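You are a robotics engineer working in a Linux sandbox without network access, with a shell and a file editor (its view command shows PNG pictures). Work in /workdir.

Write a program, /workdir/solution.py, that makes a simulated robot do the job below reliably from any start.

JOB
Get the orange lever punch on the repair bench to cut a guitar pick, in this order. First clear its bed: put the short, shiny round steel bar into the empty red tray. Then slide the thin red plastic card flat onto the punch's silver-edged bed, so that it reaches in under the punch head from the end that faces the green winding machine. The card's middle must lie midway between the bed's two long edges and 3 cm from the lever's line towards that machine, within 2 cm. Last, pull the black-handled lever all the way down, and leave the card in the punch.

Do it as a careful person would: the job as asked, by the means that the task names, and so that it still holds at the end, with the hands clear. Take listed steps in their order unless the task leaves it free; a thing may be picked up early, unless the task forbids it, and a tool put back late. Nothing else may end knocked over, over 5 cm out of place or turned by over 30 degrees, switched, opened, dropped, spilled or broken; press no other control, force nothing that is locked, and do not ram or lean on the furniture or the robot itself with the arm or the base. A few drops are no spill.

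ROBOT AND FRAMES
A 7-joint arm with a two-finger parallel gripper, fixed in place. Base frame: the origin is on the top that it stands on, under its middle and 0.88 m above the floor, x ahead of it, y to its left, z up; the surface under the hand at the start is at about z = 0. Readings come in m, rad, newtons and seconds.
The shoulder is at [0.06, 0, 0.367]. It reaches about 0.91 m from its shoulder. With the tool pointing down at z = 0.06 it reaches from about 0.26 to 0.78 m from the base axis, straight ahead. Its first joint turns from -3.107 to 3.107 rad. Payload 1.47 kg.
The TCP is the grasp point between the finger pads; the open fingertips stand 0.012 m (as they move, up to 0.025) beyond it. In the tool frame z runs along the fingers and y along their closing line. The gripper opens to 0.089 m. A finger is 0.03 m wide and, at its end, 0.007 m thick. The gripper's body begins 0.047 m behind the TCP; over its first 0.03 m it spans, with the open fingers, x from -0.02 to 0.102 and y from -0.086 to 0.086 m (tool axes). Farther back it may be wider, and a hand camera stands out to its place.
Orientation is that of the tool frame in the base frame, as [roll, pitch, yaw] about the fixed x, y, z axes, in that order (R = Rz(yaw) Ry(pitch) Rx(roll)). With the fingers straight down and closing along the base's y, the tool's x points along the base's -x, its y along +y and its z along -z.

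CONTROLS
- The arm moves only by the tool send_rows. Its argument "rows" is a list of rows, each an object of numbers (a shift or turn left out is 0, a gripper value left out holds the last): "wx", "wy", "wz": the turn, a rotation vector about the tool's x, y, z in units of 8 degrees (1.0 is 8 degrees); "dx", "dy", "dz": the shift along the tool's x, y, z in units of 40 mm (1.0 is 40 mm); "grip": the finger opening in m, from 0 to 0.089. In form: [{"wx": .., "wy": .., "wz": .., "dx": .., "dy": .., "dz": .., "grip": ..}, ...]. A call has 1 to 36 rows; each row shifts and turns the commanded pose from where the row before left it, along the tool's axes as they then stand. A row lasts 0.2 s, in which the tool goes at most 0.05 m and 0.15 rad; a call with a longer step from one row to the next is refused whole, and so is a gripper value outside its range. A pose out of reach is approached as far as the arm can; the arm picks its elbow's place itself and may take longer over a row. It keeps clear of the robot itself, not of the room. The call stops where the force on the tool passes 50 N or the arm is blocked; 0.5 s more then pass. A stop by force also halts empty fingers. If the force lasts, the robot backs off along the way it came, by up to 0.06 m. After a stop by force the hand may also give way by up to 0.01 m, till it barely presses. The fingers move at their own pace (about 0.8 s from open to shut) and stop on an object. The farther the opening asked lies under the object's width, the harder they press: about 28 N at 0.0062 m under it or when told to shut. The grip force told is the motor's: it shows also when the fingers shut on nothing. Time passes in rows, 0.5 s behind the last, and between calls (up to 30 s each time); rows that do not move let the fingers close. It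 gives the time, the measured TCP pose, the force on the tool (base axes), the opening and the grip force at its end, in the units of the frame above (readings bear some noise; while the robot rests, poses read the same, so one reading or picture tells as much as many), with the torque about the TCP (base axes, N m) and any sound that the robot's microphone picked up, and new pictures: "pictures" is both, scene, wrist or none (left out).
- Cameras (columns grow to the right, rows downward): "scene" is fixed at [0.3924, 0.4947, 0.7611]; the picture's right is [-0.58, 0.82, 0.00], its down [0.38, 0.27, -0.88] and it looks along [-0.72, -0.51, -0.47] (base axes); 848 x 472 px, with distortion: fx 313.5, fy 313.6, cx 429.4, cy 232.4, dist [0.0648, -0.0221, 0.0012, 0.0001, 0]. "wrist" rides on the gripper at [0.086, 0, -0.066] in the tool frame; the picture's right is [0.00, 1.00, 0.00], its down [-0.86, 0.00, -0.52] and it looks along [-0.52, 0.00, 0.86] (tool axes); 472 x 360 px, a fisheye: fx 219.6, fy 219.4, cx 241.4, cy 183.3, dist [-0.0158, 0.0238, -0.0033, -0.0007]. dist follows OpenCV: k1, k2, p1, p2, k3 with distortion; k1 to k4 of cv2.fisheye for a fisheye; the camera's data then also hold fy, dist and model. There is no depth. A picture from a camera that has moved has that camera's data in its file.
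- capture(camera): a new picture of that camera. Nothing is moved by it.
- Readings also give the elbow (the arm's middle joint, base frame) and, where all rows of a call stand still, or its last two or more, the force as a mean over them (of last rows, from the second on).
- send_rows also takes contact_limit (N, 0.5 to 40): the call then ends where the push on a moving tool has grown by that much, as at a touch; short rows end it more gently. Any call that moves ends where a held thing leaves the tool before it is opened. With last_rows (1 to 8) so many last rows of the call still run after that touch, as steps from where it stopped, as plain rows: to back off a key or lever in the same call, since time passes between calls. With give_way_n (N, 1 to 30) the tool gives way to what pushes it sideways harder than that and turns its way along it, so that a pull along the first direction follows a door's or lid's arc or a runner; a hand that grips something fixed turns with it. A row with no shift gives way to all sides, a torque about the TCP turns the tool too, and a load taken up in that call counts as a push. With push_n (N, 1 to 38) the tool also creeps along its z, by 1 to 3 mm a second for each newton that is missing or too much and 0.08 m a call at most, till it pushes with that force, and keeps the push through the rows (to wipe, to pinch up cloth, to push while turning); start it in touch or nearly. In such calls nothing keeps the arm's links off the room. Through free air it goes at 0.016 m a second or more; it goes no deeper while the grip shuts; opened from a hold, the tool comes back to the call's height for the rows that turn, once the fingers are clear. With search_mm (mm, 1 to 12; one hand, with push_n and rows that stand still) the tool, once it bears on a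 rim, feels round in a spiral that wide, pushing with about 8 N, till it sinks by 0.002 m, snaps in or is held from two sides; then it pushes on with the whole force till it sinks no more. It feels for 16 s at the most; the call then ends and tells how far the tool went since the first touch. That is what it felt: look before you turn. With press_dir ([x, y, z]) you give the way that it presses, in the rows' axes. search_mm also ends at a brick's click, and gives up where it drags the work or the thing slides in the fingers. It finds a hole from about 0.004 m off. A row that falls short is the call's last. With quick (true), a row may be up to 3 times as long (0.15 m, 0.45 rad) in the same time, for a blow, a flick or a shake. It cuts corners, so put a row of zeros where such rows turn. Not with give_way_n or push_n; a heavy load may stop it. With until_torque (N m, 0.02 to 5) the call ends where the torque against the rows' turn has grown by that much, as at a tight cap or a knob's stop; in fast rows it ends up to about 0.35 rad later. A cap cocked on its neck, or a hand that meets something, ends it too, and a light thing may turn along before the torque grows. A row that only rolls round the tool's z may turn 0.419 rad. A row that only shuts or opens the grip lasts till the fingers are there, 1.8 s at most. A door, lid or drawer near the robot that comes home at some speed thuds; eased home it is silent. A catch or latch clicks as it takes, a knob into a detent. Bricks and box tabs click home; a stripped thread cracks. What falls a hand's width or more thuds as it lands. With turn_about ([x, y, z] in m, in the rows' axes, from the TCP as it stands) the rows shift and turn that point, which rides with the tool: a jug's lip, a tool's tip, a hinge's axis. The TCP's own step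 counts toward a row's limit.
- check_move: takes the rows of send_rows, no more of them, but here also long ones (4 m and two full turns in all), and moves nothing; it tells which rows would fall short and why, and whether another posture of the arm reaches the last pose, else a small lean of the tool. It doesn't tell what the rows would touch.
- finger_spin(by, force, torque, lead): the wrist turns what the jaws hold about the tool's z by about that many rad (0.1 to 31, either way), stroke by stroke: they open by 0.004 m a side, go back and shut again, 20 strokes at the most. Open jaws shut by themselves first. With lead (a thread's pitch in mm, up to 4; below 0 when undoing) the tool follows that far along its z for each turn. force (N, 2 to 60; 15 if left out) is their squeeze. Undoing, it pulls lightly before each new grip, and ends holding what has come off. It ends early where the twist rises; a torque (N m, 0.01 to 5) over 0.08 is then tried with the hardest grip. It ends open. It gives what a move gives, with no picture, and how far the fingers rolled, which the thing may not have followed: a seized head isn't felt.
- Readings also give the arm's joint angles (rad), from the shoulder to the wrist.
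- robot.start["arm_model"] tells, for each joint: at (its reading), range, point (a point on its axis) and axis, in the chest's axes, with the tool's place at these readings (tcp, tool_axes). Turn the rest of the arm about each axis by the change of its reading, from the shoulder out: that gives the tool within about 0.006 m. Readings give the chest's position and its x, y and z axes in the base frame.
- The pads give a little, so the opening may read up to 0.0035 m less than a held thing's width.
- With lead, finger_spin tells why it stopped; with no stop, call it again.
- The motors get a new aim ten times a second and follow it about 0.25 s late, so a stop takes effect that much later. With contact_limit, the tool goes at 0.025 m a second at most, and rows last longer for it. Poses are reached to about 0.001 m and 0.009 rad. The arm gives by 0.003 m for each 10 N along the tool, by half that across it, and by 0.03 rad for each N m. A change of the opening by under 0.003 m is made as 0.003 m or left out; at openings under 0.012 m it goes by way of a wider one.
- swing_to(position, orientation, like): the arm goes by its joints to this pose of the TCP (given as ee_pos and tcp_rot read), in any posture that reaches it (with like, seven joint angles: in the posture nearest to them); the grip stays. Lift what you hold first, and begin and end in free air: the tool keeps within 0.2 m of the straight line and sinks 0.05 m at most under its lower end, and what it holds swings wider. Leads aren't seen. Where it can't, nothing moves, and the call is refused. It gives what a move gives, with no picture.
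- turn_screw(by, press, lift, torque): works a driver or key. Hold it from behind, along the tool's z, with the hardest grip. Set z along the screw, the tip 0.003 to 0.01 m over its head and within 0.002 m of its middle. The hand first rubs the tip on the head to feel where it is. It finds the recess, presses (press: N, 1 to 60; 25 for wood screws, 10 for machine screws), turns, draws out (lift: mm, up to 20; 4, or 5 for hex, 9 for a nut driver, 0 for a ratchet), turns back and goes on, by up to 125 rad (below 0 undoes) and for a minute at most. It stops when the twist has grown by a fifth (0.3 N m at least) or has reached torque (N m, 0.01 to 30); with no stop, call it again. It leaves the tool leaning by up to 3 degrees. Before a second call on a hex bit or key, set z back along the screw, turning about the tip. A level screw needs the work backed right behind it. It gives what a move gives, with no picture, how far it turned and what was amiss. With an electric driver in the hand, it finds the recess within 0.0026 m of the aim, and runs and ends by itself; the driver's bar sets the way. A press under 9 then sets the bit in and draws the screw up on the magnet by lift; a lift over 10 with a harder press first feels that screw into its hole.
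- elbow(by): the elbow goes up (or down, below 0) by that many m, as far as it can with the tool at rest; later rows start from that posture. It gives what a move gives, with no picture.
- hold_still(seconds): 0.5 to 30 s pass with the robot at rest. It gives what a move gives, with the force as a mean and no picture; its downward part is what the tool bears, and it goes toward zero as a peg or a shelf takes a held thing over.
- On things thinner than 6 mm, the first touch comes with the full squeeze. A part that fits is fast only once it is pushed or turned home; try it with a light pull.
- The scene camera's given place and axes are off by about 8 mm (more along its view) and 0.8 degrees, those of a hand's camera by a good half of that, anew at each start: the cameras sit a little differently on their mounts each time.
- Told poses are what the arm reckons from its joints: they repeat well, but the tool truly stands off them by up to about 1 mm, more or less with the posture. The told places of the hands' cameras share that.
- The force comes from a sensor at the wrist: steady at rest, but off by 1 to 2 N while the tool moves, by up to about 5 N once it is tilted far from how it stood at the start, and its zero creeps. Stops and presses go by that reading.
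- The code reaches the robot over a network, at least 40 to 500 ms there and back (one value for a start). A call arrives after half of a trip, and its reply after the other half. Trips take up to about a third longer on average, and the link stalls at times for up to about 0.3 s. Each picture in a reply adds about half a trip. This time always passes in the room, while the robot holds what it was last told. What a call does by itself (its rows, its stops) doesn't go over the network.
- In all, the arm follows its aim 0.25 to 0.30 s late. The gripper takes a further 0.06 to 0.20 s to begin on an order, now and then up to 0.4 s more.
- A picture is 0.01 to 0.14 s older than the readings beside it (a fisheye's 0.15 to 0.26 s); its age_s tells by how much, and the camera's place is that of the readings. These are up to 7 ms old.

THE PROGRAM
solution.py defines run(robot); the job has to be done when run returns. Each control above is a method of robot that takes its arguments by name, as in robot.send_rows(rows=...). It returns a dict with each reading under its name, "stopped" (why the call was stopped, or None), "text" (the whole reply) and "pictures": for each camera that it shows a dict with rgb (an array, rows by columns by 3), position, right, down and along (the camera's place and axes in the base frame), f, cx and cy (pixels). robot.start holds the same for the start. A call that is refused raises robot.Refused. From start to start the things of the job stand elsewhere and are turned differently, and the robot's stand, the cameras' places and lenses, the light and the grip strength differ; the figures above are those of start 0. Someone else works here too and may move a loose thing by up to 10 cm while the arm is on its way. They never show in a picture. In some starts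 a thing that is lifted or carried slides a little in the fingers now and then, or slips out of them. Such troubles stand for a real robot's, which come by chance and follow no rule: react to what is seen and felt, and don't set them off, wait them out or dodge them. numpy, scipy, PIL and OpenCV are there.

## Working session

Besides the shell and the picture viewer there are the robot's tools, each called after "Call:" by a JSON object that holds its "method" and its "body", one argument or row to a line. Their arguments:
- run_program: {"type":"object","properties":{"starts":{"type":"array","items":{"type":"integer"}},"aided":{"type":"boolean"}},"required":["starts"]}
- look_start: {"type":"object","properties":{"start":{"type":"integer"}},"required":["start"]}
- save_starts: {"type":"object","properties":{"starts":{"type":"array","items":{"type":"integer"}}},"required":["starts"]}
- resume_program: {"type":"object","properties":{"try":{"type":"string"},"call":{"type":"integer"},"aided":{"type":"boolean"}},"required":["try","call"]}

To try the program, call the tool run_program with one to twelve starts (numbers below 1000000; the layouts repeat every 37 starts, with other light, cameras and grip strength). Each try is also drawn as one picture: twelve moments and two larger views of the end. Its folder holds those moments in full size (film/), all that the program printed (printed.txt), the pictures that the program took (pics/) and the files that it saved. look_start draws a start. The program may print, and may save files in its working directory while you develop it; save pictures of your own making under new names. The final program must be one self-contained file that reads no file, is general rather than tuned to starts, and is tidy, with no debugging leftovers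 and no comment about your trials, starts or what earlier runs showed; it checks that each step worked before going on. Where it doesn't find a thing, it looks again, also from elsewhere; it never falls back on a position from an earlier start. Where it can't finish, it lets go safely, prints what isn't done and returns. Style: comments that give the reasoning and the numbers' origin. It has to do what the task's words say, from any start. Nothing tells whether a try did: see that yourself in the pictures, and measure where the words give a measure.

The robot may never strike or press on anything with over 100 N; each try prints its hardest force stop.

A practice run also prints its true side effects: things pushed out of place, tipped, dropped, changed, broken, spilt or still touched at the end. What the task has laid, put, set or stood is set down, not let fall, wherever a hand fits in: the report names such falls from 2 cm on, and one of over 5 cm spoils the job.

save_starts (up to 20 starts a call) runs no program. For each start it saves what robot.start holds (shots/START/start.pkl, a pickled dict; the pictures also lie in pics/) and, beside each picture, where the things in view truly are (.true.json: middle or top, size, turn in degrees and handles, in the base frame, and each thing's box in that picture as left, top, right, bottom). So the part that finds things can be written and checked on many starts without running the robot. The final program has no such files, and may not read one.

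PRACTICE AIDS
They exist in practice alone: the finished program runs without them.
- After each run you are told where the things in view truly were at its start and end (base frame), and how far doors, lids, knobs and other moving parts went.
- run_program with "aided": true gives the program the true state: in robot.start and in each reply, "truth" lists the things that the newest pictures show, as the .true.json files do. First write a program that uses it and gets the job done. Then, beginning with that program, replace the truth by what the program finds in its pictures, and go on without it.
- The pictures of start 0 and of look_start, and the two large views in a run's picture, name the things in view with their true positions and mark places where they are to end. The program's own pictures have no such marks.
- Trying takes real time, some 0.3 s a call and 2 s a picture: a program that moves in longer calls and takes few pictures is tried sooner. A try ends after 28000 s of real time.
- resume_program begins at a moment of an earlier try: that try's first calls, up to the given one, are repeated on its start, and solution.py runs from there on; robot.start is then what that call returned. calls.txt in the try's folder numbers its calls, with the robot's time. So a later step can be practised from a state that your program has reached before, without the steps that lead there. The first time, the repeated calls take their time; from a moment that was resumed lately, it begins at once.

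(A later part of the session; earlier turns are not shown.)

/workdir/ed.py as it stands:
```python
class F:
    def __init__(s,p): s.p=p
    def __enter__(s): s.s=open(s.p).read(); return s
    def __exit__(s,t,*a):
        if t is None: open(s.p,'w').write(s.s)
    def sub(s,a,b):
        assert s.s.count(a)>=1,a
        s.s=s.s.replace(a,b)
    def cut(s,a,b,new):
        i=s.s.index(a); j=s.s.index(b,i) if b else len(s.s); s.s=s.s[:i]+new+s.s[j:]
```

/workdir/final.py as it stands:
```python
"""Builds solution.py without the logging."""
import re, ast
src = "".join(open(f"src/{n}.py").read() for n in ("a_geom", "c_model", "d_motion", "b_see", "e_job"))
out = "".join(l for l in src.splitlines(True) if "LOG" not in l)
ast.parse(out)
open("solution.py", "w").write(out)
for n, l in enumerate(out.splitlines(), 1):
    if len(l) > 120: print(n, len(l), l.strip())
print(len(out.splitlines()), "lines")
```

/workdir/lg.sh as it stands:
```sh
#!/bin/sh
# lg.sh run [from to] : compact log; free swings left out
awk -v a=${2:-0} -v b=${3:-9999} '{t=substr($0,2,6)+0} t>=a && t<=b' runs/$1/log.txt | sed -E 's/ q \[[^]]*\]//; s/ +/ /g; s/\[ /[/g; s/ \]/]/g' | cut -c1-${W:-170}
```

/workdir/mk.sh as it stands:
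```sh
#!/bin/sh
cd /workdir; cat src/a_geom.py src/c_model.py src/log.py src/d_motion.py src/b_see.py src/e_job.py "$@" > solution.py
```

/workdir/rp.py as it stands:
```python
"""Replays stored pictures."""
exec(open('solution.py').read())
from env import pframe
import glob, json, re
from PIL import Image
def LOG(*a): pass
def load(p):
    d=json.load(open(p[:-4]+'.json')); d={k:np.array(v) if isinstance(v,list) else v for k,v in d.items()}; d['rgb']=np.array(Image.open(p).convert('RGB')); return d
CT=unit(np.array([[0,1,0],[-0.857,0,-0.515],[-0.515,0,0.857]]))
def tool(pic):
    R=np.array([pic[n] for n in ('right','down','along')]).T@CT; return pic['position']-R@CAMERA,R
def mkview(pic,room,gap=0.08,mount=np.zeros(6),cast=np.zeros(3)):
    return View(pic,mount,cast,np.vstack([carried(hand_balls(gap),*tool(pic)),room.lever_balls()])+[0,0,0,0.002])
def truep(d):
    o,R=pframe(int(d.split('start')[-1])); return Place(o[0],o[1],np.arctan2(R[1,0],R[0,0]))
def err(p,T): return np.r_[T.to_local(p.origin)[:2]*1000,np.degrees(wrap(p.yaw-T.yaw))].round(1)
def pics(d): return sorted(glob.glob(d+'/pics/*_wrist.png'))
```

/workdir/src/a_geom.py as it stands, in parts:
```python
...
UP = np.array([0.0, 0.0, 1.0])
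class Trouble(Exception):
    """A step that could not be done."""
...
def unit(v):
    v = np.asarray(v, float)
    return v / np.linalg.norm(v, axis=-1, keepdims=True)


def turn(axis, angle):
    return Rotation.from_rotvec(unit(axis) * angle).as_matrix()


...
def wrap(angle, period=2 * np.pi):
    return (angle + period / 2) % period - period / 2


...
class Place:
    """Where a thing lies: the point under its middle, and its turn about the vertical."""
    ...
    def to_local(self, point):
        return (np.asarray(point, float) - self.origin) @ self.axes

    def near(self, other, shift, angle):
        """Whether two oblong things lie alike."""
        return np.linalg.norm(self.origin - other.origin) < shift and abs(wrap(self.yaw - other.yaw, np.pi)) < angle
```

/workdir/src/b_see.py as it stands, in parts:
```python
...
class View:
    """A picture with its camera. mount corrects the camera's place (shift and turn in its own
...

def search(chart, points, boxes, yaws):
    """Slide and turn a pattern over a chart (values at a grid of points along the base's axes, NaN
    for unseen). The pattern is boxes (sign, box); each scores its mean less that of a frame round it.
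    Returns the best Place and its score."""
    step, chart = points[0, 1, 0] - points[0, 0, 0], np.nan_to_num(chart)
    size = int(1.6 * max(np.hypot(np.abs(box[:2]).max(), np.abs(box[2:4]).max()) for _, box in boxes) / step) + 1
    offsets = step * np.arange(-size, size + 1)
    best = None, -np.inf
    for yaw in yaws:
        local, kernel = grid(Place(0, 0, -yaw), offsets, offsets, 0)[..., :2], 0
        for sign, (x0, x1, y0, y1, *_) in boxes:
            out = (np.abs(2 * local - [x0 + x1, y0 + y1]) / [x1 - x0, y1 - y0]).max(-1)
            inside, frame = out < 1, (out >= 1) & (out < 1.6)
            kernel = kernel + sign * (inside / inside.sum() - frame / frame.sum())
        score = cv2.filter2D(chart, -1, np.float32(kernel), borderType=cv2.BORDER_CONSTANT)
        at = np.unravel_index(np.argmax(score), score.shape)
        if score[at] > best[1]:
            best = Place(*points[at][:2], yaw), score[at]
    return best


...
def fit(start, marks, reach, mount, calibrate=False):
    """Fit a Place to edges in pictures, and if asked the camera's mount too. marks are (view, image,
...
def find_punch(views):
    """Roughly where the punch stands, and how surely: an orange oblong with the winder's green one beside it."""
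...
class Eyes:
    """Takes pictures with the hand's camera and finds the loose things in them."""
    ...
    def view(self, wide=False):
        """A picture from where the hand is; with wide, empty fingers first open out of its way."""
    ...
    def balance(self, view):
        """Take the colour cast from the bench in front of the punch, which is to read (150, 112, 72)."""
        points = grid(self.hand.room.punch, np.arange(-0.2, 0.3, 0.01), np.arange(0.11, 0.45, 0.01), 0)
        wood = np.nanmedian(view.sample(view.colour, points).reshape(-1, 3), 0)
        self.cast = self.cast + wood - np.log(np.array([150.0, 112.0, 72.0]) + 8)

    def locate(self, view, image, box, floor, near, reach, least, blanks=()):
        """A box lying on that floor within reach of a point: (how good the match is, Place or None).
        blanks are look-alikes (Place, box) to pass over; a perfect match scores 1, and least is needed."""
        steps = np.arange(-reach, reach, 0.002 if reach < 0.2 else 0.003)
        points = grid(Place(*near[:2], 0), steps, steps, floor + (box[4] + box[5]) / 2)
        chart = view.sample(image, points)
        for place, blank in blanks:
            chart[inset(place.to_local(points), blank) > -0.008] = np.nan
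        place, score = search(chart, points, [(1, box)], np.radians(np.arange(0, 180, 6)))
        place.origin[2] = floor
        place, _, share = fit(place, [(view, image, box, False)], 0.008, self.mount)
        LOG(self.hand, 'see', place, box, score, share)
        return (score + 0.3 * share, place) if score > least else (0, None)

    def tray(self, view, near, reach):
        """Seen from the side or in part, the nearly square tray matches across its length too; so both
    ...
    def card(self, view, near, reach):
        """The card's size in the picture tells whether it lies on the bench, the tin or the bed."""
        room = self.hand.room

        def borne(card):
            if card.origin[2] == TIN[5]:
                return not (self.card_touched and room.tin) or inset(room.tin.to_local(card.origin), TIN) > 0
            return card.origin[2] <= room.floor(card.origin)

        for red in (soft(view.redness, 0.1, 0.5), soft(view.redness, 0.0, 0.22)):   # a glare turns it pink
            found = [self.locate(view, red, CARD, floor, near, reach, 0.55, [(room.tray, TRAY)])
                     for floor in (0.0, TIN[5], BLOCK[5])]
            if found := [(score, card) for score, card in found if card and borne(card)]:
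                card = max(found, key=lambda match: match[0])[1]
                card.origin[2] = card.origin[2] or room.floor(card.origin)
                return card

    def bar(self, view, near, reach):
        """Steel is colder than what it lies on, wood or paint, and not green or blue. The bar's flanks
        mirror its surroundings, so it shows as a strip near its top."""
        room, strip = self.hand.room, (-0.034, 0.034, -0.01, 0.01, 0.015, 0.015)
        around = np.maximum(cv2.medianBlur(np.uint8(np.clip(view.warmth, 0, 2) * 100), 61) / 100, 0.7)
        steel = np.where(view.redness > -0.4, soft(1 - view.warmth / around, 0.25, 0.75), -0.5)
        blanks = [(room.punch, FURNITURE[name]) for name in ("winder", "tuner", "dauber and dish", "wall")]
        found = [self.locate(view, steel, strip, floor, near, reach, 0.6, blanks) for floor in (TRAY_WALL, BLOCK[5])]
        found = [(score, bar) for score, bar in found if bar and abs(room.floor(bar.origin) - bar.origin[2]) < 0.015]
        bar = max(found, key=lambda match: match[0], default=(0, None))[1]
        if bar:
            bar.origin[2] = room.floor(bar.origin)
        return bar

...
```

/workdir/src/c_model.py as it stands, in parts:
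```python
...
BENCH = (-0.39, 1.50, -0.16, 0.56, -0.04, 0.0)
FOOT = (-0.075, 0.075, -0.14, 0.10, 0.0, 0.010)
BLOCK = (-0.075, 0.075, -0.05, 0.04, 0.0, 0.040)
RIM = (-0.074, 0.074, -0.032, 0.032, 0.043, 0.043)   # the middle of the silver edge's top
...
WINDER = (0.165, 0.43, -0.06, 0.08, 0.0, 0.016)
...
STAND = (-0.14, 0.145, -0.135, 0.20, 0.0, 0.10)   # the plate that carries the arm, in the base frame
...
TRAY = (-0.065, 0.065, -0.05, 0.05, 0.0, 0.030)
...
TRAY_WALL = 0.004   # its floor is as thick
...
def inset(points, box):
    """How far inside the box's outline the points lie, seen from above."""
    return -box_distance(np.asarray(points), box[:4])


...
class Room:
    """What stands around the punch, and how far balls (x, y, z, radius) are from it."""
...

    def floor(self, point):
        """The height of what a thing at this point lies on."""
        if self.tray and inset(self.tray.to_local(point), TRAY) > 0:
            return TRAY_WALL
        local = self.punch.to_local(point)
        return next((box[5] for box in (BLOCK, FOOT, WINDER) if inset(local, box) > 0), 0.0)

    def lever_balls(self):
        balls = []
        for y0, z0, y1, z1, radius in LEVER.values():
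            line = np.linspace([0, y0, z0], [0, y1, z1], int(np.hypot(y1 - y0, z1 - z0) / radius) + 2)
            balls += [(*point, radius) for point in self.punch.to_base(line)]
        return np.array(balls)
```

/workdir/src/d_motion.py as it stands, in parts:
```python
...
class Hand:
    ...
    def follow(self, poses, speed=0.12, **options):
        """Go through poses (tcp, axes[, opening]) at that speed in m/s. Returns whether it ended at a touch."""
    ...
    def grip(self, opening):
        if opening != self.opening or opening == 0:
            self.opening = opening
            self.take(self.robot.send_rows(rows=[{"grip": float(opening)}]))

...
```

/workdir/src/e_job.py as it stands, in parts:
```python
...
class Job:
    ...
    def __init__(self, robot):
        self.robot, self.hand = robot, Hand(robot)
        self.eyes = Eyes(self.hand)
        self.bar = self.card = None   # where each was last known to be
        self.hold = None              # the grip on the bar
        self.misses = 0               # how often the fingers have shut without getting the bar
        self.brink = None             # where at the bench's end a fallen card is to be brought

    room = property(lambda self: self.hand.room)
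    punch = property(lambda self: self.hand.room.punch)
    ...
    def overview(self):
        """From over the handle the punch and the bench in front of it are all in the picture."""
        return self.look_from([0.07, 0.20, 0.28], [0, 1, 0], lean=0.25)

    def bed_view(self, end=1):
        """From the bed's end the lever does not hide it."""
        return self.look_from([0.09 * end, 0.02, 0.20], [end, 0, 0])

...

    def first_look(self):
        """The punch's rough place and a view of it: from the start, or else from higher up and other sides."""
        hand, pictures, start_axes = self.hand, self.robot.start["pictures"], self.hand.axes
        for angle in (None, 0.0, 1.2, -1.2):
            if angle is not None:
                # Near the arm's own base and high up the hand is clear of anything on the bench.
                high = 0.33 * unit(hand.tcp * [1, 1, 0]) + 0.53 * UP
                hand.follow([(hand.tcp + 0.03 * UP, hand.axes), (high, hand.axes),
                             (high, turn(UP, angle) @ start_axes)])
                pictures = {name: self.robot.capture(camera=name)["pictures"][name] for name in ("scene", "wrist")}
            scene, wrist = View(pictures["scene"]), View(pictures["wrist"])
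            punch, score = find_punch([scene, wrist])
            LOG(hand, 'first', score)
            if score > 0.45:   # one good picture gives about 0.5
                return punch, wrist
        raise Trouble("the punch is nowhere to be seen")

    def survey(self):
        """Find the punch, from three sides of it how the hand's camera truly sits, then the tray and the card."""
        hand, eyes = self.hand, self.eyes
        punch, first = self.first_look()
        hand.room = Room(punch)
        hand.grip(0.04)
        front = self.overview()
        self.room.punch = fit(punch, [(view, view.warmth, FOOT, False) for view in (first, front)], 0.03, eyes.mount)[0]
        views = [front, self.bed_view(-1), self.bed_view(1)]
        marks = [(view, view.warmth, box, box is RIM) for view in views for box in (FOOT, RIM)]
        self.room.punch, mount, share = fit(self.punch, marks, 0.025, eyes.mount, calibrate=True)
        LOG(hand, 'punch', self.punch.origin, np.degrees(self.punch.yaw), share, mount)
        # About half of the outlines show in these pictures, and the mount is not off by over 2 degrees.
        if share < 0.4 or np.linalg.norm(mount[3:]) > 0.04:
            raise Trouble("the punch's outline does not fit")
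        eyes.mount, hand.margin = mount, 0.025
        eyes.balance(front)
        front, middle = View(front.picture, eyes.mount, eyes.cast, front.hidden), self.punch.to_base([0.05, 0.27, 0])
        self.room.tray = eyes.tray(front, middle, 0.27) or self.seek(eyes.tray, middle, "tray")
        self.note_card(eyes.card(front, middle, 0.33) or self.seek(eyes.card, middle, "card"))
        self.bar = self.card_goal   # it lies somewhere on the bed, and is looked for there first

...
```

```bash
cd /workdir && cat > /tmp/cal.py <<'EOF'
exec(open('rp.py').read())
rows=[]; S=[]
for d in sorted(glob.glob('runs/02[3-9]*')+glob.glob('runs/030*')+glob.glob('runs/013*'))[int(sys.argv[1])::2]:
    T=truep(d); P=pics(d); scene,wrist=View(load(d+'/pics/000_scene.png')),View(load(P[0]))
    front=View(load(P[1]))
    p0,s=find_punch([scene,wrist,front]); room=Room(p0); front=mkview(load(P[1]),room)
    p1,_,sh1=fit(p0,[(v,v.warmth,FOOT,False) for v in (wrist,front)],0.03,np.zeros(6))
    p2,_,sh2=fit(p0,[(v,v.warmth,FOOT,False) for v in (front,)],0.03,np.zeros(6))
    p3,s3=find_punch([View(load(P[1]))])
    room=Room(p1); views=[mkview(load(p),room) for p in P[1:4]]
    marks=[(view,view.warmth,box,box is RIM) for view in views for box in (FOOT,RIM)]
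    p4,m,sh=fit(p1,marks,0.025,np.zeros(6),calibrate=True)
    rows.append([err(p,T) for p in (p0,p1,p2,p3,p4)]); S.append(sh)
    if np.abs(rows[-1][1]).max()>12 or sh<0.45 or d.endswith('332'): print(d[5:],*rows[-1],round(s,2),round(sh,2))
R=np.abs(np.array(rows)); print(len(R)); print('max',R.max(0).tolist()); print('p90',np.percentile(R,90,axis=0).round(1).tolist())
EOF
(timeout 570 ./py /tmp/cal.py 0 > /tmp/a.txt & timeout 570 ./py /tmp/cal.py 1 > /tmp/b.txt; wait); cat /tmp/a.txt /tmp/b.txt
```

```text
025_start196 [16.  4.  0.] [-6.4 12.6 -0.5] [-5.8 12.  -0.7] [ 0. 12.  0.] [1.4 1.  0.3] 1.38 0.53
026_start246 [ 4. 16.  0.] [-1.9 14.1  1. ] [-4.1 16.9 -0.2] [-4. 16.  0.] [ 0.8 -1.   0.5] 1.21 0.5
027_start310 [-4.  8.  0.] [ -8.7 -12.4   0.1] [-8.6 -5.4 -0.2] [-4.  8.  0.] [ 0.6 -1.7 -0.1] 1.27 0.54
028_start320 [12.  8. -3.] [ 2.2 14.3  0.2] [-1.5 17.6 -4.2] [ 4. 16.  0.] [1.  0.7 0.2] 1.31 0.53
030_start332 [-4.  0.  0.] [-4.4 -4.4 -0.1] [-3.6 10.  -0.2] [-4. 24.  0.] [-0.1  0.3  0.3] 1.23 0.55
31
max [[20.0, 18.4, 3.0], [9.4, 14.3, 1.1], [9.4, 17.6, 4.2], [12.0, 24.0, 3.0], [1.8, 1.9, 0.5]]
p90 [[12.0, 16.0, 3.0], [6.4, 12.4, 1.0], [7.1, 13.2, 0.7], [8.0, 16.0, 0.0], [1.4, 1.7, 0.3]]
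027_start242 [ 0.5 18.4  0. ] [-13.    7.2   1.9] [-1.5 12.   0.1] [-5.1 24.   0. ] [-0.7 -1.2  0.1] 1.27 0.55
31
max [[12.0, 24.0, 3.0], [13.0, 8.5, 3.5], [5.9, 21.9, 1.1], [8.0, 24.0, 0.0], [2.3, 2.3, 0.9]]
p90 [[8.0, 16.0, 0.0], [8.2, 7.0, 2.1], [3.8, 12.0, 0.5], [6.0, 18.4, 0.0], [1.8, 1.9, 0.5]]
```

```bash
cd /workdir && cat > /tmp/p5.py <<'EOF'
import sys; sys.path.insert(0,'/workdir')
from ed import F
with F('src/c_model.py') as f:
    f.cut('    def floor(self, point):','    def lever_balls','''    def floor(self, points):
        """The height of what a thing at each of these points lies on."""
        in_tray = inset(self.tray.to_local(points), TRAY) > 0 if self.tray else False
        local, boxes = self.punch.to_local(points), (BLOCK, FOOT, WINDER)
        return np.select([in_tray] + [inset(local, box) > 0 for box in boxes], [TRAY_WALL] + [box[5] for box in boxes])

    def vacant(self, points):
        """Whether a loose thing can lie at each of these points: on the bench, short of the tools at its far end."""
        local = self.punch.to_local(points)
        return (inset(local, BENCH) > 0) & (local[..., 0] < WINDER[1]) & (inset(points, STAND) < 0)

''')
with F('src/b_see.py') as f:
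    f.sub('def search(chart, points, boxes, yaws):','def search(chart, points, boxes, yaws, allowed=True):')
    f.sub('''    Returns the best Place and its score."""''','''    Returns the best Place among the allowed points, and its score."""''')
    f.sub('''        score = cv2.filter2D(chart, -1, np.float32(kernel), borderType=cv2.BORDER_CONSTANT)
''','''        score = cv2.filter2D(chart, -1, np.float32(kernel), borderType=cv2.BORDER_CONSTANT) * allowed
''')
    f.sub('''        place, score = search(chart, points, [(1, box)], np.radians(np.arange(0, 180, 6)))
''','''        room = self.hand.room
        allowed = room.vacant(points) & ((room.floor(points) == BLOCK[5]) == (floor == BLOCK[5]))
        place, score = search(chart, points, [(1, box)], np.radians(np.arange(0, 180, 6)), allowed)
''')
    f.sub('''        found = [self.locate(view, steel, strip, floor, near, reach, 0.6, blanks) for floor in (TRAY_WALL, BLOCK[5])]
        found = [(score, bar) for score, bar in found if bar and abs(room.floor(bar.origin) - bar.origin[2]) < 0.015]
        bar = max(found, key=lambda match: match[0], default=(0, None))[1]
''','''        # On the bed the lever may hide a third of it, but nothing else looks like it there.
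        found = [self.locate(view, steel, strip, floor, near, reach, least, blanks)
                 for floor, least in ((TRAY_WALL, 0.6), (BLOCK[5], 0.45))]
        bar = max(found, key=lambda match: match[0])[1]
''')
with F('src/e_job.py') as f:
    f.sub('''        self.brink = None             # where at the bench's end a fallen card is to be brought
''','''        self.brink = None             # where at the bench's end a fallen card is to be brought
        self.outlooks = iter((None, 0.0, 1.2, -2.4, 1.2, 1.2))   # turns of the hand for finding the punch
''')
    f.cut('    def first_look(self):','        views = [front, self.bed_view(-1)','''    def first_look(self):
        """The punch's rough place and views of it: from the start, or else from higher up and other sides."""
        hand, pictures = self.hand, self.robot.start["pictures"]
        for angle in self.outlooks:
            if angle is not None:
                # Near the arm's own base and high up the hand is clear of anything on the bench.
                high, axes = 0.33 * unit(hand.tcp * [1, 1, 0]) + 0.53 * UP, hand.axes
                hand.follow([(hand.tcp + 0.03 * UP, axes), (high, axes), (high, turn(UP, angle) @ axes)])
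                pictures = {name: self.robot.capture(camera=name)["pictures"][name] for name in ("scene", "wrist")}
            views = [View(pictures["scene"]), View(pictures["wrist"])]
            punch, score = find_punch(views)
            LOG(hand, 'first', score)
            if score > 0.45:   # one good picture gives about 0.5
                return punch, views
        raise Trouble("the punch is nowhere to be seen")

    def survey(self):
        """Find the punch, from three sides of it how the hand's camera truly sits, then the tray and the card."""
        hand, eyes = self.hand, self.eyes
        punch, (scene, first) = self.first_look()
        hand.room = Room(punch)
        hand.grip(0.04)
        # From afar the arm or a shelf may have hidden part of it, so it is found again before the hand goes near.
        front = self.overview()
        self.room.punch = find_punch([scene, first, View(front.picture)])[0]
        if not self.punch.near(punch, 0.035, 0.12):
            front = self.overview()
        marks = [(view, view.warmth, FOOT, False) for view in (first, front)]
        self.room.punch = fit(self.punch, marks, 0.03, eyes.mount)[0]
''')
EOF
./py /tmp/p5.py && ./mk.sh && cat > /tmp/bar.py <<'EOF'
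exec(open('rp.py').read())
seen=[]
def LOG(h,w,*a):
    if w=='see': seen.append((a[2],a[3],h.room.punch.to_local(a[0].origin),np.degrees(wrap(a[0].yaw-h.room.punch.yaw,np.pi))))
def setup(d):
    L=open(d+'/log.txt').read(); m=re.findall(r'punch +\[(.*?)\] (\S+) \S+ \[(.*?)\]',L,re.S)[-1]
    P=Place(*map(float,m[0].split()[:2]),np.radians(float(m[1]))); mount=np.array(m[2].split(),float)
    h=type('H',(),{})(); h.room=Room(P); e=Eyes(h); e.mount=mount; e.balance(mkview(load(pics(d)[1]),h.room,mount=mount)); return h,e
if __name__=='__main__':
  if sys.argv[1]=='one':
    d=sys.argv[2]; h,e=setup(d)
    for p in pics(d)[4:int(sys.argv[3])]:
        seen.clear(); pic=load(p); v=mkview(pic,h.room,0.08,e.mount,e.cast); b=e.bar(v,tool(pic)[0],0.16)
        print(p[-13:-10],*[f'{s:.2f} {sh:.2f} {u.round(3)} {y:.0f} |' for s,sh,u,y in seen],'FOUND' if b else '')
  else:
    out=[]
    for d in sorted(glob.glob('runs/02[6-9]*')+glob.glob('runs/030*'))[int(sys.argv[1])::2]:
        if 'Done.' not in open(d+'/printed.txt').read(): continue
        h,e=setup(d)
        for p in pics(d)[-5:]:
            seen.clear(); v=mkview(load(p),h.room,0.08,e.mount,e.cast); e.bar(v,h.room.punch.origin,0.12); out.append((round(float(seen[1][0]),2),p[5:]))
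    print(len(out),sorted(out)[-5:])
EOF
./py /tmp/bar.py one runs/030_start329 22; (timeout 500 ./py /tmp/bar.py 0 > /tmp/a.txt & timeout 500 ./py /tmp/bar.py 1 > /tmp/b.txt; wait); cat /tmp/a.txt /tmp/b.txt
```

```text
016 0.31 0.42 [ 0.019 -0.153  0.004] -1 | 0.77 0.77 [ 0.045 -0.02   0.04 ] -54 | FOUND
021 0.44 0.38 [ 0.012 -0.147  0.004] -0 | 0.81 0.98 [ 0.046 -0.018  0.04 ] -53 | FOUND
024 0.55 0.46 [-0.107  0.006  0.004] -54 | 0.75 0.65 [-0.025 -0.003  0.04 ] -55 | FOUND
028 0.39 0.44 [ 0.019 -0.149  0.004] -2 | 0.55 0.62 [-0.022 -0.006  0.04 ] -56 | FOUND
031 0.57 0.42 [ 0.052 -0.139  0.004] -1 | 0.31 0.10 [-0.034  0.009  0.04 ] 7 | 
034 0.49 0.46 [ 0.048 -0.137  0.004] -2 | 0.50 0.40 [-0.02  -0.006  0.04 ] -56 | FOUND
039 0.48 0.40 [-0.126 -0.143  0.004] 0 | 0.48 0.60 [-0.019 -0.009  0.04 ] -50 | FOUND
044 0.32 0.40 [ 0.167 -0.133  0.004] 0 | 0.24 0.02 [ 0.077 -0.025  0.04 ] -76 | 
047 0.23 0.00 [-0.09   0.189  0.004] 45 | 0.26 0.02 [0.074 0.039 0.04 ] -23 | 
052 0.36 0.40 [-0.176 -0.148  0.004] 0 | 0.69 0.96 [-0.02 -0.01  0.04] -52 | FOUND
056 0.23 0.35 [-0.271  0.163  0.004] -12 | 0.17 0.13 [-0.02   0.027  0.04 ] 51 | 
062 0.27 0.00 [0.286 0.057 0.004] 3 | -0.00 0.00 [0.072 0.2   0.04 ] -45 | 
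067 0.27 0.40 [-0.198 -0.151  0.004] 0 | 0.30 0.38 [-0.032  0.005  0.04 ] -51 | 
073 0.28 0.00 [0.133 0.486 0.004] -87 | 0.00 0.00 [-0.078  0.38   0.04 ] -45 | 
077 0.31 0.31 [0.271 0.461 0.004] 20 | 0.00 0.00 [0.123 0.4   0.04 ] -45 | 
080 0.23 0.04 [0.345 0.414 0.004] 44 | -0.00 0.00 [0.289 0.425 0.04 ] -45 | 
084 0.37 0.52 [0.429 0.345 0.004] 56 | -0.00 0.00 [0.292 0.413 0.04 ] -45 | 
087 0.24 0.12 [0.424 0.389 0.004] -28 | 0.00 0.00 [0.296 0.424 0.04 ] -45 | 
75 [(0.34, '029_start350/pics/150_wrist.png'), (0.34, '029_start350/pics/152_wrist.png'), (0.35, '029_start350/pics/132_wrist.png'), (0.35, '030_start335/pics/103_wrist.png'), (0.36, '029_start341/pics/153_wrist.png')]
80 [(0.32, '030_start330/pics/102_wrist.png'), (0.33, '027_start224/pics/186_wrist.png'), (0.33, '028_start322/pics/140_wrist.png'), (0.35, '030_start326/pics/113_wrist.png'), (0.46, '028_start320/pics/104_wrist.png')]
```

```bash
cd /workdir && cat > /tmp/p6.py <<'EOF'
import sys; sys.path.insert(0,'/workdir')
from ed import F
with F('src/c_model.py') as f:
    f.cut('    def vacant(self, points):','    def lever_balls','''    def vacant(self, points):
        """Whether to look for a loose thing at each of these points: on the bench, but not at the wall's
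        grey foot or among the tools beyond the winder, which would pass for steel."""
        return (inset(self.punch.to_local(points), (BENCH[0], WINDER[1], BENCH[2] + 0.035, BENCH[3])) > 0) & (
            inset(points, STAND) < 0)

''')
    f.sub('''        return (inset(self.punch.to_local(points), (BENCH[0], WINDER[1], BENCH[2] + 0.035, BENCH[3])) > 0) & (
            inset(points, STAND) < 0)
''','''        area = BENCH[0], WINDER[1], BENCH[2] + 0.035, BENCH[3]
        return (inset(self.punch.to_local(points), area) > 0) & (inset(points, STAND) < 0)
''')
EOF
./py /tmp/p6.py && ./py final.py && ./mk.sh && ./py /tmp/bar.py one runs/030_start329 12 | tail -5
```

```text
1373 lines
028 0.29 0.02 [-0.11  -0.028  0.004] -2 | 0.55 0.62 [-0.022 -0.006  0.04 ] -56 | FOUND
031 0.31 0.12 [-0.034 -0.059  0.004] 20 | 0.31 0.10 [-0.034  0.009  0.04 ] 7 | 
034 0.31 0.27 [-0.041 -0.062  0.004] 33 | 0.50 0.40 [-0.02  -0.006  0.04 ] -56 | FOUND
039 0.29 0.00 [0.032 0.073 0.004] -33 | 0.48 0.60 [-0.019 -0.009  0.04 ] -50 | FOUND
044 0.29 0.21 [0.196 0.078 0.004] 38 | 0.24 0.02 [ 0.077 -0.025  0.04 ] -76 | 
```

Call:
{"method": "run_program", "body": {
  "starts": [329,332,336,337,338,339,340,342],
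  "aided": true
}}

```text
start 329: the program ran to its end; ended at 168 s after 91 calls; force stops 0; side effects: none; picture: runs/031_start329/film.png
truly, at the start (base frame, m): steel tone bar middle [0.527, -0.122, 0.052], turned -7.0 degrees; reject tray middle [0.272, 0.127, 0.015], turned -48.0 degrees; celluloid blank middle [0.212, -0.071, 0.022], turned -45.0 degrees; pick punch bed top [0.499, -0.123, 0.04], turned -135.0 degrees; pick punch lever middle [0.442, -0.103, 0.155], turned to -0.0 degrees (shut 0.0, open 27.0)
truly, at the end (base frame, m): steel tone bar middle [0.273, 0.126, 0.014], turned 26.0 degrees; reject tray middle [0.272, 0.127, 0.015], turned -49.0 degrees; celluloid blank middle [0.496, -0.124, 0.041], turned 45.0 degrees; pick punch bed top [0.499, -0.123, 0.04], turned -135.0 degrees; pick punch lever middle [0.442, -0.103, 0.155], turned to -0.0 degrees (shut 0.0, open 27.0); sponge middle [0.467, 0.156, 0.016]; pickup winder crank middle [0.642, 0.034, 0.122], turned to 0.0 degrees (shut 0.0, open 360.0); guitar polish tin middle [0.214, -0.072, 0.011], turned -45.0 degrees; pickup winder zero button middle [0.662, 0.115, 0.058], slid to -0.0 (shut 0.0, open 0.003); felt dauber middle [0.244, 0.308, 0.029], turned -45.0 degrees; pickup bobbin middle [0.734, 0.14, 0.1], turned to -0.0 degrees (shut 0.0, open 360.0); oil dish middle [0.322, 0.385, 0.013], turned -45.0 degrees
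truly, parts that move: pick punch lever turns from 0 (shut) to 27 (open) degrees: -0 at the start, -0 to 25.6 on the way, -0 at the end; pickup winder crank turns from 0 (shut) to 360 (open) degrees: 0 at the start, 0 to 0 on the way, 0 at the end; pickup winder zero button slides from 0 (shut) to 3 (open) mm: -0 at the start, -0 to -0 on the way, -0 at the end; pickup bobbin turns from 0 (shut) to 360 (open) degrees: -0 at the start, -0 to -0 on the way, -0 at the end; guitar tuner power switch turns from 0 (shut) to 24 (open) degrees: -0 at the start, -0 to -0 on the way, -0 at the end
Done.

start 332: the program ran to its end; ended at 235 s after 120 calls; force stops 0; side effects: none; picture: runs/031_start332/film.png
truly, at the start (base frame, m): steel tone bar middle [0.284, -0.425, 0.052], turned -118.0 degrees; reject tray middle [0.297, -0.253, 0.015], turned -11.0 degrees; celluloid blank middle [0.1, -0.2, 0.022], turned -90.0 degrees; pick punch bed top [0.266, -0.44, 0.04], turned -180.0 degrees; pick punch lever middle [0.24, -0.385, 0.155], turned to -0.0 degrees (shut 0.0, open 27.0); vinyl record middle [-0.24, -0.44, 0.394], turned -90.0 degrees; empty record sleeve middle [-0.24, -0.44, 0.392], turned -90.0 degrees
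truly, at the end (base frame, m): steel tone bar middle [0.296, -0.253, 0.014], turned 168.0 degrees; reject tray middle [0.297, -0.253, 0.015], turned -11.0 degrees; celluloid blank middle [0.263, -0.44, 0.041], turned -2.0 degrees; pick punch bed top [0.266, -0.44, 0.04], turned -180.0 degrees; pick punch lever middle [0.24, -0.385, 0.155], turned to -0.0 degrees (shut 0.0, open 27.0); sponge middle [0.44, -0.22, 0.016]; pickup winder crank middle [0.478, -0.43, 0.122], turned to 0.0 degrees (shut 0.0, open 360.0); guitar polish tin middle [0.1, -0.201, 0.011], turned -90.0 degrees; pickup winder zero button middle [0.55, -0.387, 0.058], slid to -0.0 (shut 0.0, open 0.003); felt dauber middle [0.39, 0.045, 0.029], turned -90.0 degrees; pickup bobbin middle [0.618, -0.42, 0.1], turned to -0.0 degrees (shut 0.0, open 360.0); oil dish middle [0.5, 0.045, 0.013], turned -90.0 degrees
truly, parts that move: pick punch lever turns from 0 (shut) to 27 (open) degrees: -0 at the start, -0 to 25.6 on the way, -0 at the end; pickup winder crank turns from 0 (shut) to 360 (open) degrees: 0 at the start, 0 to 0 on the way, 0 at the end; pickup winder zero button slides from 0 (shut) to 3 (open) mm: -0 at the start, -0 to -0 on the way, -0 at the end; pickup bobbin turns from 0 (shut) to 360 (open) degrees: -0 at the start, -0 to -0 on the way, -0 at the end; turntable start button slides from 0 (shut) to 3 (open) mm: -0 at the start, -0 to -0 on the way, -0 at the end
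sliding the card into the punch: stopped in row 3: the held thing left the tool; the commanded pose is now the measured one
sliding the card into the punch: the card has fallen onto the bed
Done.

start 336: the program ran to its end; ended at 158 s after 91 calls; force stops 0; side effects: none; picture: runs/031_start336/film.png
truly, at the start (base frame, m): steel tone bar middle [0.513, -0.125, 0.052], turned -5.0 degrees; reject tray middle [0.339, 0.11, 0.015], turned -19.0 degrees; celluloid blank middle [0.212, -0.071, 0.022], turned -45.0 degrees; pick punch bed top [0.499, -0.123, 0.04], turned -135.0 degrees; pick punch lever middle [0.442, -0.103, 0.155], turned to -0.0 degrees (shut 0.0, open 27.0); vinyl record middle [0.142, -0.481, 0.394], turned -45.0 degrees; empty record sleeve middle [0.142, -0.481, 0.392], turned -45.0 degrees
truly, at the end (base frame, m): steel tone bar middle [0.331, 0.112, 0.014], turned -18.0 degrees; reject tray middle [0.339, 0.11, 0.015], turned -19.0 degrees; celluloid blank middle [0.497, -0.122, 0.041], turned 45.0 degrees; pick punch bed top [0.499, -0.123, 0.04], turned -135.0 degrees; pick punch lever middle [0.442, -0.103, 0.155], turned to -0.0 degrees (shut 0.0, open 27.0); sponge middle [0.467, 0.156, 0.016]; pickup winder crank middle [0.642, 0.034, 0.122], turned to 0.0 degrees (shut 0.0, open 360.0); guitar polish tin middle [0.213, -0.071, 0.011], turned -45.0 degrees; pickup winder zero button middle [0.662, 0.116, 0.058], slid to -0.0 (shut 0.0, open 0.003); felt dauber middle [0.244, 0.308, 0.029], turned -45.0 degrees; pickup bobbin middle [0.734, 0.14, 0.1], turned to -0.0 degrees (shut 0.0, open 360.0); oil dish middle [0.322, 0.386, 0.013], turned -45.0 degrees
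truly, parts that move: pick punch lever turns from 0 (shut) to 27 (open) degrees: -0 at the start, -0 to 25.6 on the way, -0 at the end; pickup winder crank turns from 0 (shut) to 360 (open) degrees: 0 at the start, 0 to 0 on the way, 0 at the end; pickup winder zero button slides from 0 (shut) to 3 (open) mm: -0 at the start, -0 to -0 on the way, -0 at the end; pickup bobbin turns from 0 (shut) to 360 (open) degrees: -0 at the start, -0 to -0 on the way, -0 at the end; turntable start button slides from 0 (shut) to 3 (open) mm: -0 at the start, -0 to -0 on the way, -0 at the end
Done.

start 337: the program ran to its end; ended at 158 s after 91 calls; force stops 0; side effects: none; picture: runs/031_start337/film.png
truly, at the start (base frame, m): steel tone bar middle [0.273, -0.436, 0.05], turned -14.0 degrees; reject tray middle [0.424, -0.078, 0.015], turned 82.0 degrees; celluloid blank middle [0.1, -0.2, 0.022], turned -90.0 degrees; pick punch bed top [0.266, -0.44, 0.04], turned 180.0 degrees; pick punch lever middle [0.24, -0.385, 0.155], turned to -0.0 degrees (shut 0.0, open 27.0)
truly, at the end (base frame, m): steel tone bar middle [0.424, -0.076, 0.014], turned 82.0 degrees; reject tray middle [0.424, -0.078, 0.015], turned 82.0 degrees; celluloid blank middle [0.265, -0.442, 0.041], turned 0.0 degrees; pick punch bed top [0.266, -0.44, 0.04], turned 180.0 degrees; pick punch lever middle [0.24, -0.385, 0.155], turned to -0.0 degrees (shut 0.0, open 27.0); sponge middle [0.44, -0.22, 0.016]; pickup winder crank middle [0.478, -0.43, 0.122], turned to 0.0 degrees (shut 0.0, open 360.0); guitar polish tin middle [0.1, -0.201, 0.011], turned -90.0 degrees; pickup winder zero button middle [0.55, -0.387, 0.058], slid to -0.0 (shut 0.0, open 0.003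); felt dauber middle [0.39, 0.045, 0.029], turned -90.0 degrees; pickup bobbin middle [0.618, -0.42, 0.1], turned to -0.0 degrees (shut 0.0, open 360.0); oil dish middle [0.5, 0.045, 0.013], turned -90.0 degrees
truly, parts that move: pick punch lever turns from 0 (shut) to 27 (open) degrees: -0 at the start, -0 to 25.6 on the way, -0 at the end; pickup winder crank turns from 0 (shut) to 360 (open) degrees: 0 at the start, 0 to 0 on the way, 0 at the end; pickup winder zero button slides from 0 (shut) to 3 (open) mm: -0 at the start, -0 to -0 on the way, -0 at the end; pickup bobbin turns from 0 (shut) to 360 (open) degrees: -0 at the start, -0 to -0 on the way, -0 at the end; guitar tuner power switch turns from 0 (shut) to 24 (open) degrees: -0 at the start, -0 to -0 on the way, -0 at the end; ultrasonic bath stop button slides from 0 (shut) to 3 (open) mm: -0 at the start, -0 to -0 on the way, -0 at the end
Done.

start 338: the program ran to its end; ended at 193 s after 89 calls; force stops 0; side effects: none; picture: runs/031_start338/film.png
truly, at the start (base frame, m): steel tone bar middle [0.172, -0.446, 0.05], turned -14.0 degrees; reject tray middle [0.197, -0.158, 0.015], turned 164.0 degrees; celluloid blank middle [0.0, -0.2, 0.022], turned -90.0 degrees; pick punch bed top [0.166, -0.44, 0.04], turned 180.0 degrees; pick punch lever middle [0.14, -0.385, 0.155], turned to -0.0 degrees (shut 0.0, open 27.0); pickup winder crank middle [0.378, -0.43, 0.122], turned to 0.0 degrees (shut 0.0, open 360.0)
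truly, at the end (base frame, m): steel tone bar middle [0.196, -0.157, 0.014], turned -16.0 degrees; reject tray middle [0.197, -0.158, 0.015], turned 164.0 degrees; celluloid blank middle [0.165, -0.44, 0.041], turned 0.0 degrees; pick punch bed top [0.166, -0.44, 0.04], turned 180.0 degrees; pick punch lever middle [0.14, -0.385, 0.155], turned to -0.0 degrees (shut 0.0, open 27.0); sponge middle [0.34, -0.22, 0.016]; pickup winder crank middle [0.378, -0.43, 0.122], turned to 0.0 degrees (shut 0.0, open 360.0); guitar polish tin middle [0.0, -0.201, 0.011], turned -90.0 degrees; pickup winder zero button middle [0.45, -0.387, 0.058], slid to -0.0 (shut 0.0, open 0.003); felt dauber middle [0.29, 0.045, 0.029], turned -90.0 degrees; pickup bobbin middle [0.518, -0.42, 0.1], turned to -0.0 degrees (shut 0.0, open 360.0); oil dish middle [0.4, 0.045, 0.013], turned -90.0 degrees
truly, parts that move: pick punch lever turns from 0 (shut) to 27 (open) degrees: -0 at the start, -0 to 25.6 on the way, -0 at the end; pickup winder crank turns from 0 (shut) to 360 (open) degrees: 0 at the start, 0 to 0 on the way, 0 at the end; pickup bobbin turns from 0 (shut) to 360 (open) degrees: -0 at the start, -0 to -0 on the way, -0 at the end; pickup winder zero button slides from 0 (shut) to 3 (open) mm: -0 at the start, -0 to -0 on the way, -0 at the end; guitar tuner power switch turns from 0 (shut) to 24 (open) degrees: -0 at the start, -0 to -0 on the way, -0 at the end
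Done.

start 339: the program ran to its end; ended at 198 s after 100 calls; force stops 0; side effects: none; picture: runs/031_start339/film.png
truly, at the start (base frame, m): steel tone bar middle [0.228, -0.458, 0.052], turned 120.0 degrees; reject tray middle [0.255, -0.216, 0.015], turned 84.0 degrees; celluloid blank middle [0.05, -0.2, 0.022], turned -90.0 degrees; pick punch bed top [0.216, -0.44, 0.04], turned 180.0 degrees; pick punch lever middle [0.19, -0.385, 0.155], turned to -0.0 degrees (shut 0.0, open 27.0); pickup winder crank middle [0.428, -0.43, 0.122], turned to 0.0 degrees (shut 0.0, open 360.0)
truly, at the end (base frame, m): steel tone bar middle [0.255, -0.217, 0.014], turned 129.0 degrees; reject tray middle [0.255, -0.216, 0.015], turned 84.0 degrees; celluloid blank middle [0.214, -0.441, 0.041], turned 0.0 degrees; pick punch bed top [0.216, -0.44, 0.04], turned 180.0 degrees; pick punch lever middle [0.19, -0.385, 0.155], turned to -0.0 degrees (shut 0.0, open 27.0); sponge middle [0.39, -0.22, 0.016]; pickup winder crank middle [0.428, -0.43, 0.122], turned to 0.0 degrees (shut 0.0, open 360.0); guitar polish tin middle [0.05, -0.201, 0.011], turned -90.0 degrees; pickup winder zero button middle [0.5, -0.387, 0.058], slid to -0.0 (shut 0.0, open 0.003); felt dauber middle [0.34, 0.045, 0.029], turned -90.0 degrees; pickup bobbin middle [0.568, -0.42, 0.1], turned to -0.0 degrees (shut 0.0, open 360.0); oil dish middle [0.45, 0.045, 0.013], turned -90.0 degrees
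truly, parts that move: pick punch lever turns from 0 (shut) to 27 (open) degrees: -0 at the start, -0 to 25.6 on the way, -0 at the end; pickup winder crank turns from 0 (shut) to 360 (open) degrees: 0 at the start, 0 to 0 on the way, 0 at the end; pickup bobbin turns from 0 (shut) to 360 (open) degrees: -0 at the start, -0 to -0 on the way, -0 at the end; pickup winder zero button slides from 0 (shut) to 3 (open) mm: -0 at the start, -0 to -0 on the way, -0 at the end; guitar tuner power switch turns from 0 (shut) to 24 (open) degrees: -0 at the start, -0 to -0 on the way, -0 at the end; turntable start button slides from 0 (shut) to 3 (open) mm: -0 at the start, -0 to -0 on the way, -0 at the end
Done.

start 340: the program ran to its end; ended at 178 s after 96 calls; force stops 0; side effects: none; picture: runs/031_start340/film.png
truly, at the start (base frame, m): steel tone bar middle [0.298, -0.439, 0.053], turned -93.0 degrees; reject tray middle [0.274, -0.157, 0.015], turned -9.0 degrees; celluloid blank middle [0.1, -0.2, 0.022], turned -90.0 degrees; pick punch bed top [0.266, -0.44, 0.04], turned 180.0 degrees; pick punch lever middle [0.24, -0.385, 0.155], turned to -0.0 degrees (shut 0.0, open 27.0); pickup winder crank middle [0.478, -0.43, 0.122], turned to 0.0 degrees (shut 0.0, open 360.0)
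truly, at the end (base frame, m): steel tone bar middle [0.277, -0.158, 0.014], turned 171.0 degrees; reject tray middle [0.274, -0.157, 0.015], turned -9.0 degrees; celluloid blank middle [0.263, -0.439, 0.041], turned -1.0 degrees; pick punch bed top [0.266, -0.44, 0.04], turned 180.0 degrees; pick punch lever middle [0.24, -0.385, 0.155], turned to -0.0 degrees (shut 0.0, open 27.0); sponge middle [0.44, -0.22, 0.016]; pickup winder crank middle [0.478, -0.43, 0.122], turned to 0.0 degrees (shut 0.0, open 360.0); guitar polish tin middle [0.1, -0.201, 0.011], turned -90.0 degrees; pickup winder zero button middle [0.55, -0.387, 0.058], slid to -0.0 (shut 0.0, open 0.003); felt dauber middle [0.39, 0.045, 0.029], turned -90.0 degrees; pickup bobbin middle [0.618, -0.42, 0.1], turned to -0.0 degrees (shut 0.0, open 360.0); oil dish middle [0.5, 0.045, 0.013], turned -90.0 degrees
truly, parts that move: pick punch lever turns from 0 (shut) to 27 (open) degrees: -0 at the start, -0 to 25.6 on the way, -0 at the end; pickup winder crank turns from 0 (shut) to 360 (open) degrees: 0 at the start, 0 to 0 on the way, 0 at the end; pickup bobbin turns from 0 (shut) to 360 (open) degrees: -0 at the start, -0 to -0 on the way, -0 at the end; pickup winder zero button slides from 0 (shut) to 3 (open) mm: -0 at the start, -0 to -0 on the way, -0 at the end; guitar tuner power switch turns from 0 (shut) to 24 (open) degrees: -0 at the start, -0 to -0 on the way, -0 at the end; turntable start button slides from 0 (shut) to 3 (open) mm: -0 at the start, -0 to -0 on the way, -0 at the end
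Done.

start 342: the program ran to its end; ended at 196 s after 102 calls; force stops 0; side effects: none; picture: runs/031_start342/film.png
truly, at the start (base frame, m): steel tone bar middle [0.276, -0.455, 0.052], turned 65.0 degrees; reject tray middle [0.437, -0.07, 0.015], turned 178.0 degrees; celluloid blank middle [0.1, -0.2, 0.022], turned -90.0 degrees; pick punch bed top [0.266, -0.44, 0.04], turned 180.0 degrees; pick punch lever middle [0.24, -0.385, 0.155], turned to -0.0 degrees (shut 0.0, open 27.0)
truly, at the end (base frame, m): steel tone bar middle [0.432, -0.067, 0.014], turned -2.0 degrees; reject tray middle [0.437, -0.07, 0.015], turned 178.0 degrees; celluloid blank middle [0.262, -0.439, 0.041], turned 0.0 degrees; pick punch bed top [0.266, -0.44, 0.04], turned 180.0 degrees; pick punch lever middle [0.24, -0.385, 0.155], turned to -0.0 degrees (shut 0.0, open 27.0); sponge middle [0.44, -0.22, 0.016]; pickup winder crank middle [0.478, -0.43, 0.122], turned to 0.0 degrees (shut 0.0, open 360.0); guitar polish tin middle [0.1, -0.202, 0.011], turned -90.0 degrees; pickup winder zero button middle [0.55, -0.387, 0.058], slid to -0.0 (shut 0.0, open 0.003); felt dauber middle [0.39, 0.045, 0.029], turned -90.0 degrees; pickup bobbin middle [0.618, -0.42, 0.1], turned to -0.0 degrees (shut 0.0, open 360.0); oil dish middle [0.5, 0.045, 0.013], turned -90.0 degrees
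truly, parts that move: pick punch lever turns from 0 (shut) to 27 (open) degrees: -0 at the start, -0 to 25.6 on the way, -0 at the end; pickup winder crank turns from 0 (shut) to 360 (open) degrees: 0 at the start, 0 to 0 on the way, 0 at the end; pickup winder zero button slides from 0 (shut) to 3 (open) mm: -0 at the start, -0 to -0 on the way, -0 at the end; pickup bobbin turns from 0 (shut) to 360 (open) degrees: -0 at the start, -0 to -0 on the way, -0 at the end; guitar tuner power switch turns from 0 (shut) to 24 (open) degrees: -0 at the start, -0 to -0 on the way, -0 at the end; ultrasonic bath stop button slides from 0 (shut) to 3 (open) mm: -0 at the start, -0 to -0 on the way, -0 at the end
Done.
```

```bash
cd /workdir; rm -rf src_bak4; cp -r src src_bak4; W=150 ./lg.sh 031_start332 | grep -n "TROUBLE" ; W=150 ./lg.sh 031_start332 | grep -B7 -A3 "STOP stopped in row 3: the held" | cut -c1-150; grep " miss" runs/031_start332/log.txt; W=120 ./lg.sh 031_start329 | grep "see 0.034.* 0.04\]\|free\|choose bar_g" | head
```

```text
108:[134.2] TROUBLE stopped in row 3: the held thing left the tool; the commanded pose is now the measured one
118:[143.4] TROUBLE the card has fallen onto the bed
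[124.1] move [-0.0918 0.1134 0.2651] z[-0.45 0.56 -0.69] err [-0.3 -0.1 -0.2] F [-0. 0.3 -0.5] gap 0.0011 
[125.6] move [0.0436 0.0638 0.29] z[-0.65 0.19 -0.74] err [0.2 0.4 0.] F [-0.1 -0. -0.2] gap 0.0011 
[126.8] move [0.176 0.097 0.2519] z[-0.61 -0.02 -0.79] err [-0.1 0.7 -0.6] F [0.2 0.2 -0.4] gap 0.0011 
[128.2] move [9.570e-02 -1.000e-04 1.486e-01] z[-0.64 -0. -0.77] err [0.1 -0.1 0.] F [0.1 -0.3 -0.1] gap 0.0011 
[129.8] move [0.0758 -0. 0.1182] z[-0.64 -0. -0.77] err [0.2 -0. -0.4] F [0.3 -0.2 0.1] gap 0.0011 
[133.2] move [0.0753 0.0001 0.0875] z[-0.64 -0. -0.77] err [-0.3 0.1 -1.1] F [0.1 -0.1 0.1] gap 0.0014 
[133.2] depth 0.0483
[134.2] move [0.0643 -0. 0.0881] z[-0.64 -0. -0.77] err [39.5 -0. 0.6] F [-0.2 -0.1 -0.1] gap 0.0 STOP stopped in row 3: the held thing left the tool;
[134.2] TROUBLE stopped in row 3: the held thing left the tool; the commanded pose is now the measured one
[135.1] move [0.0643 -0.0001 0.0881] z[-0.64 -0. -0.77] err [0. -0.1 0.] F [0.1 -0.1 -0.1] gap 0.0 
[136.7] move [0.0638 0.0005 0.1277] z[-0.64 -0. -0.77] err [-0.5 0.5 -0.4] F [0. -0.1 -0.3] gap 0.0 
[ 146.7] miss   [-0.011   0.0045 -0.    ] -0.4616
[ 163.6] miss   [-0.0421  0.0005 -0.    ] 5.2545
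[ 203.4] miss   [-0.     -0.0002 -0.    ] -1.8522
[ 230.7] miss   [ 0.     -0.0002 -0.    ] -1.622
[21.7] see 0.034 at [0.0451 -0.0189 0.04] yaw -51.8 score 0.77 share 0.75
[21.7] choose bar_gras 1.4233 0.0 0.7854 -0.01 0.0 -0.2094 1.0
[38.8] see 0.034 at [0.0451 -0.0196 0.04] yaw -52.5 score 0.82 share 0.88
[42.3] see 0.034 at [0.0424 -0.0204 0.04] yaw -51.0 score 0.65 share 0.65
[84.7] see 0.034 at [-0.1848 0.34 0.04] yaw 4.4 score 0.00 share 0.25
```

```bash
cd /workdir && W=150 ./lg.sh 031_start332 146 165 | grep -v route; grep -n "^7[0-9] \|^8[0-9] " runs/031_start332/calls.txt | tr '\n' ';' | cut -c1-600; ls runs/031_start332/pics | grep png | tail -8 | tr '\n' ' '
```

```text
[146.7] move [0.0898 0.02 0.1997] z[-0. -0. -1.] err [-0.2 0. -0.3] F [0.1 0. 0.] gap 0.0796 
[146.7] see 0.043 at [-0.0766 0.0152 0.] yaw 84.9 score 0.16 share 0.06
[146.7] see 0.043 at [-0.0629 -0.1201 0.021] yaw 54.1 score 0.16 share 0.00
[146.7] see 0.043 at [0.012 0.0045 0.04] yaw -0.5 score 0.88 share 0.94
[146.7] miss [-0.011 0.0045 -0.] -0.4616
[146.7] choose slide.<l 0.9638 0.0287 3.1416 60.0 3.1416
[151.1] move [0.0897 0.0198 0.1997] z[-0. -0. -1.] err [-0.3 -0.2 -0.3] F [0.1 -0.2 0.1] gap 0.0 
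[153.5] move [0.0615 0.0037 0.0998] z[-0.5 0. -0.87] err [-0.2 -0.6 0.3] F [-0.1 -0.1 -0.2] gap 0.0 
[154.9] move [0.0461 0.0045 0.0739] z[-0.5 0. -0.87] err [-0.6 0.1 0.4] F [0.1 -0.1 0.] gap 0.0 
[156.8] move [0.047 0.0047 0.0634] z[-0.5 0. -0.87] err [0.3 0.3 5.9] F [0.3 0.1 0.4] gap 0.0 STOP stopped in row 6: the force on the tool changed by 
[158.6] move [0.0574 -0.0003 0.0632] z[-0.5 0. -0.86] err [-0.3 -0.5 -0.2] F [-1.4 0.2 2.9] gap 0.0 
[159.5] move [0.0574 0.0002 0.0746] z[-0.5 0. -0.87] err [-0. 0.5 -0.6] F [0. -0.3 -0.1] gap 0.0 
[161.8] move [0.0897 0.0203 0.2004] z[0.01 0. -1.] err [-0.3 0.3 0.4] F [-0.1 -0. 0.1] gap 0.0 
[163.6] move [0.09 0.0201 0.2003] z[0.01 0. -1.] err [-0. 0.1 0.3] F [0.1 -0.2 -0.1] gap 0.0799 
[163.6] see 0.043 at [-0.0753 0.0061 0.] yaw -85.8 score 0.41 share 0.30
[163.6] see 0.043 at [-0.0546 0.0104 0.021] yaw -84.9 score 0.28 share 0.29
[163.6] see 0.043 at [-0.0191 0.0005 0.04] yaw 5.3 score 0.74 share 0.74
[163.6] miss [-0.0421 0.0005 -0.] 5.2545
[163.6] choose slide.<l 3.4768 -0.0287 0.0 35.0 0.0
70:70 143.4 s send_rows;71:71 143.6 s capture;72:72 145.6 s send_rows;73:73 146.7 s swing_to;74:74 146.9 s capture;75:75 151.1 s send_rows;76:76 153.5 s swing_to;77:77 154.9 s send_rows;78:78 156.8 s send_rows;79:79 158.6 s send_rows;80:80 159.5 s send_rows;81:81 161.8 s swing_to;82:82 163.6 s send_rows;83:83 163.8 s capture;84:84 168.4 s send_rows;85:85 172.7 s swing_to;86:86 175.2 s swing_to;87:87 176.6 s swing_to;88:88 177.7 s swing_to;89:89 179.0 s swing_to;
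061_wrist.png 069_wrist.png 090_wrist.png 093_wrist.png 104_wrist.png 126_wrist.png 145_wrist.png 147_wrist.png 
```

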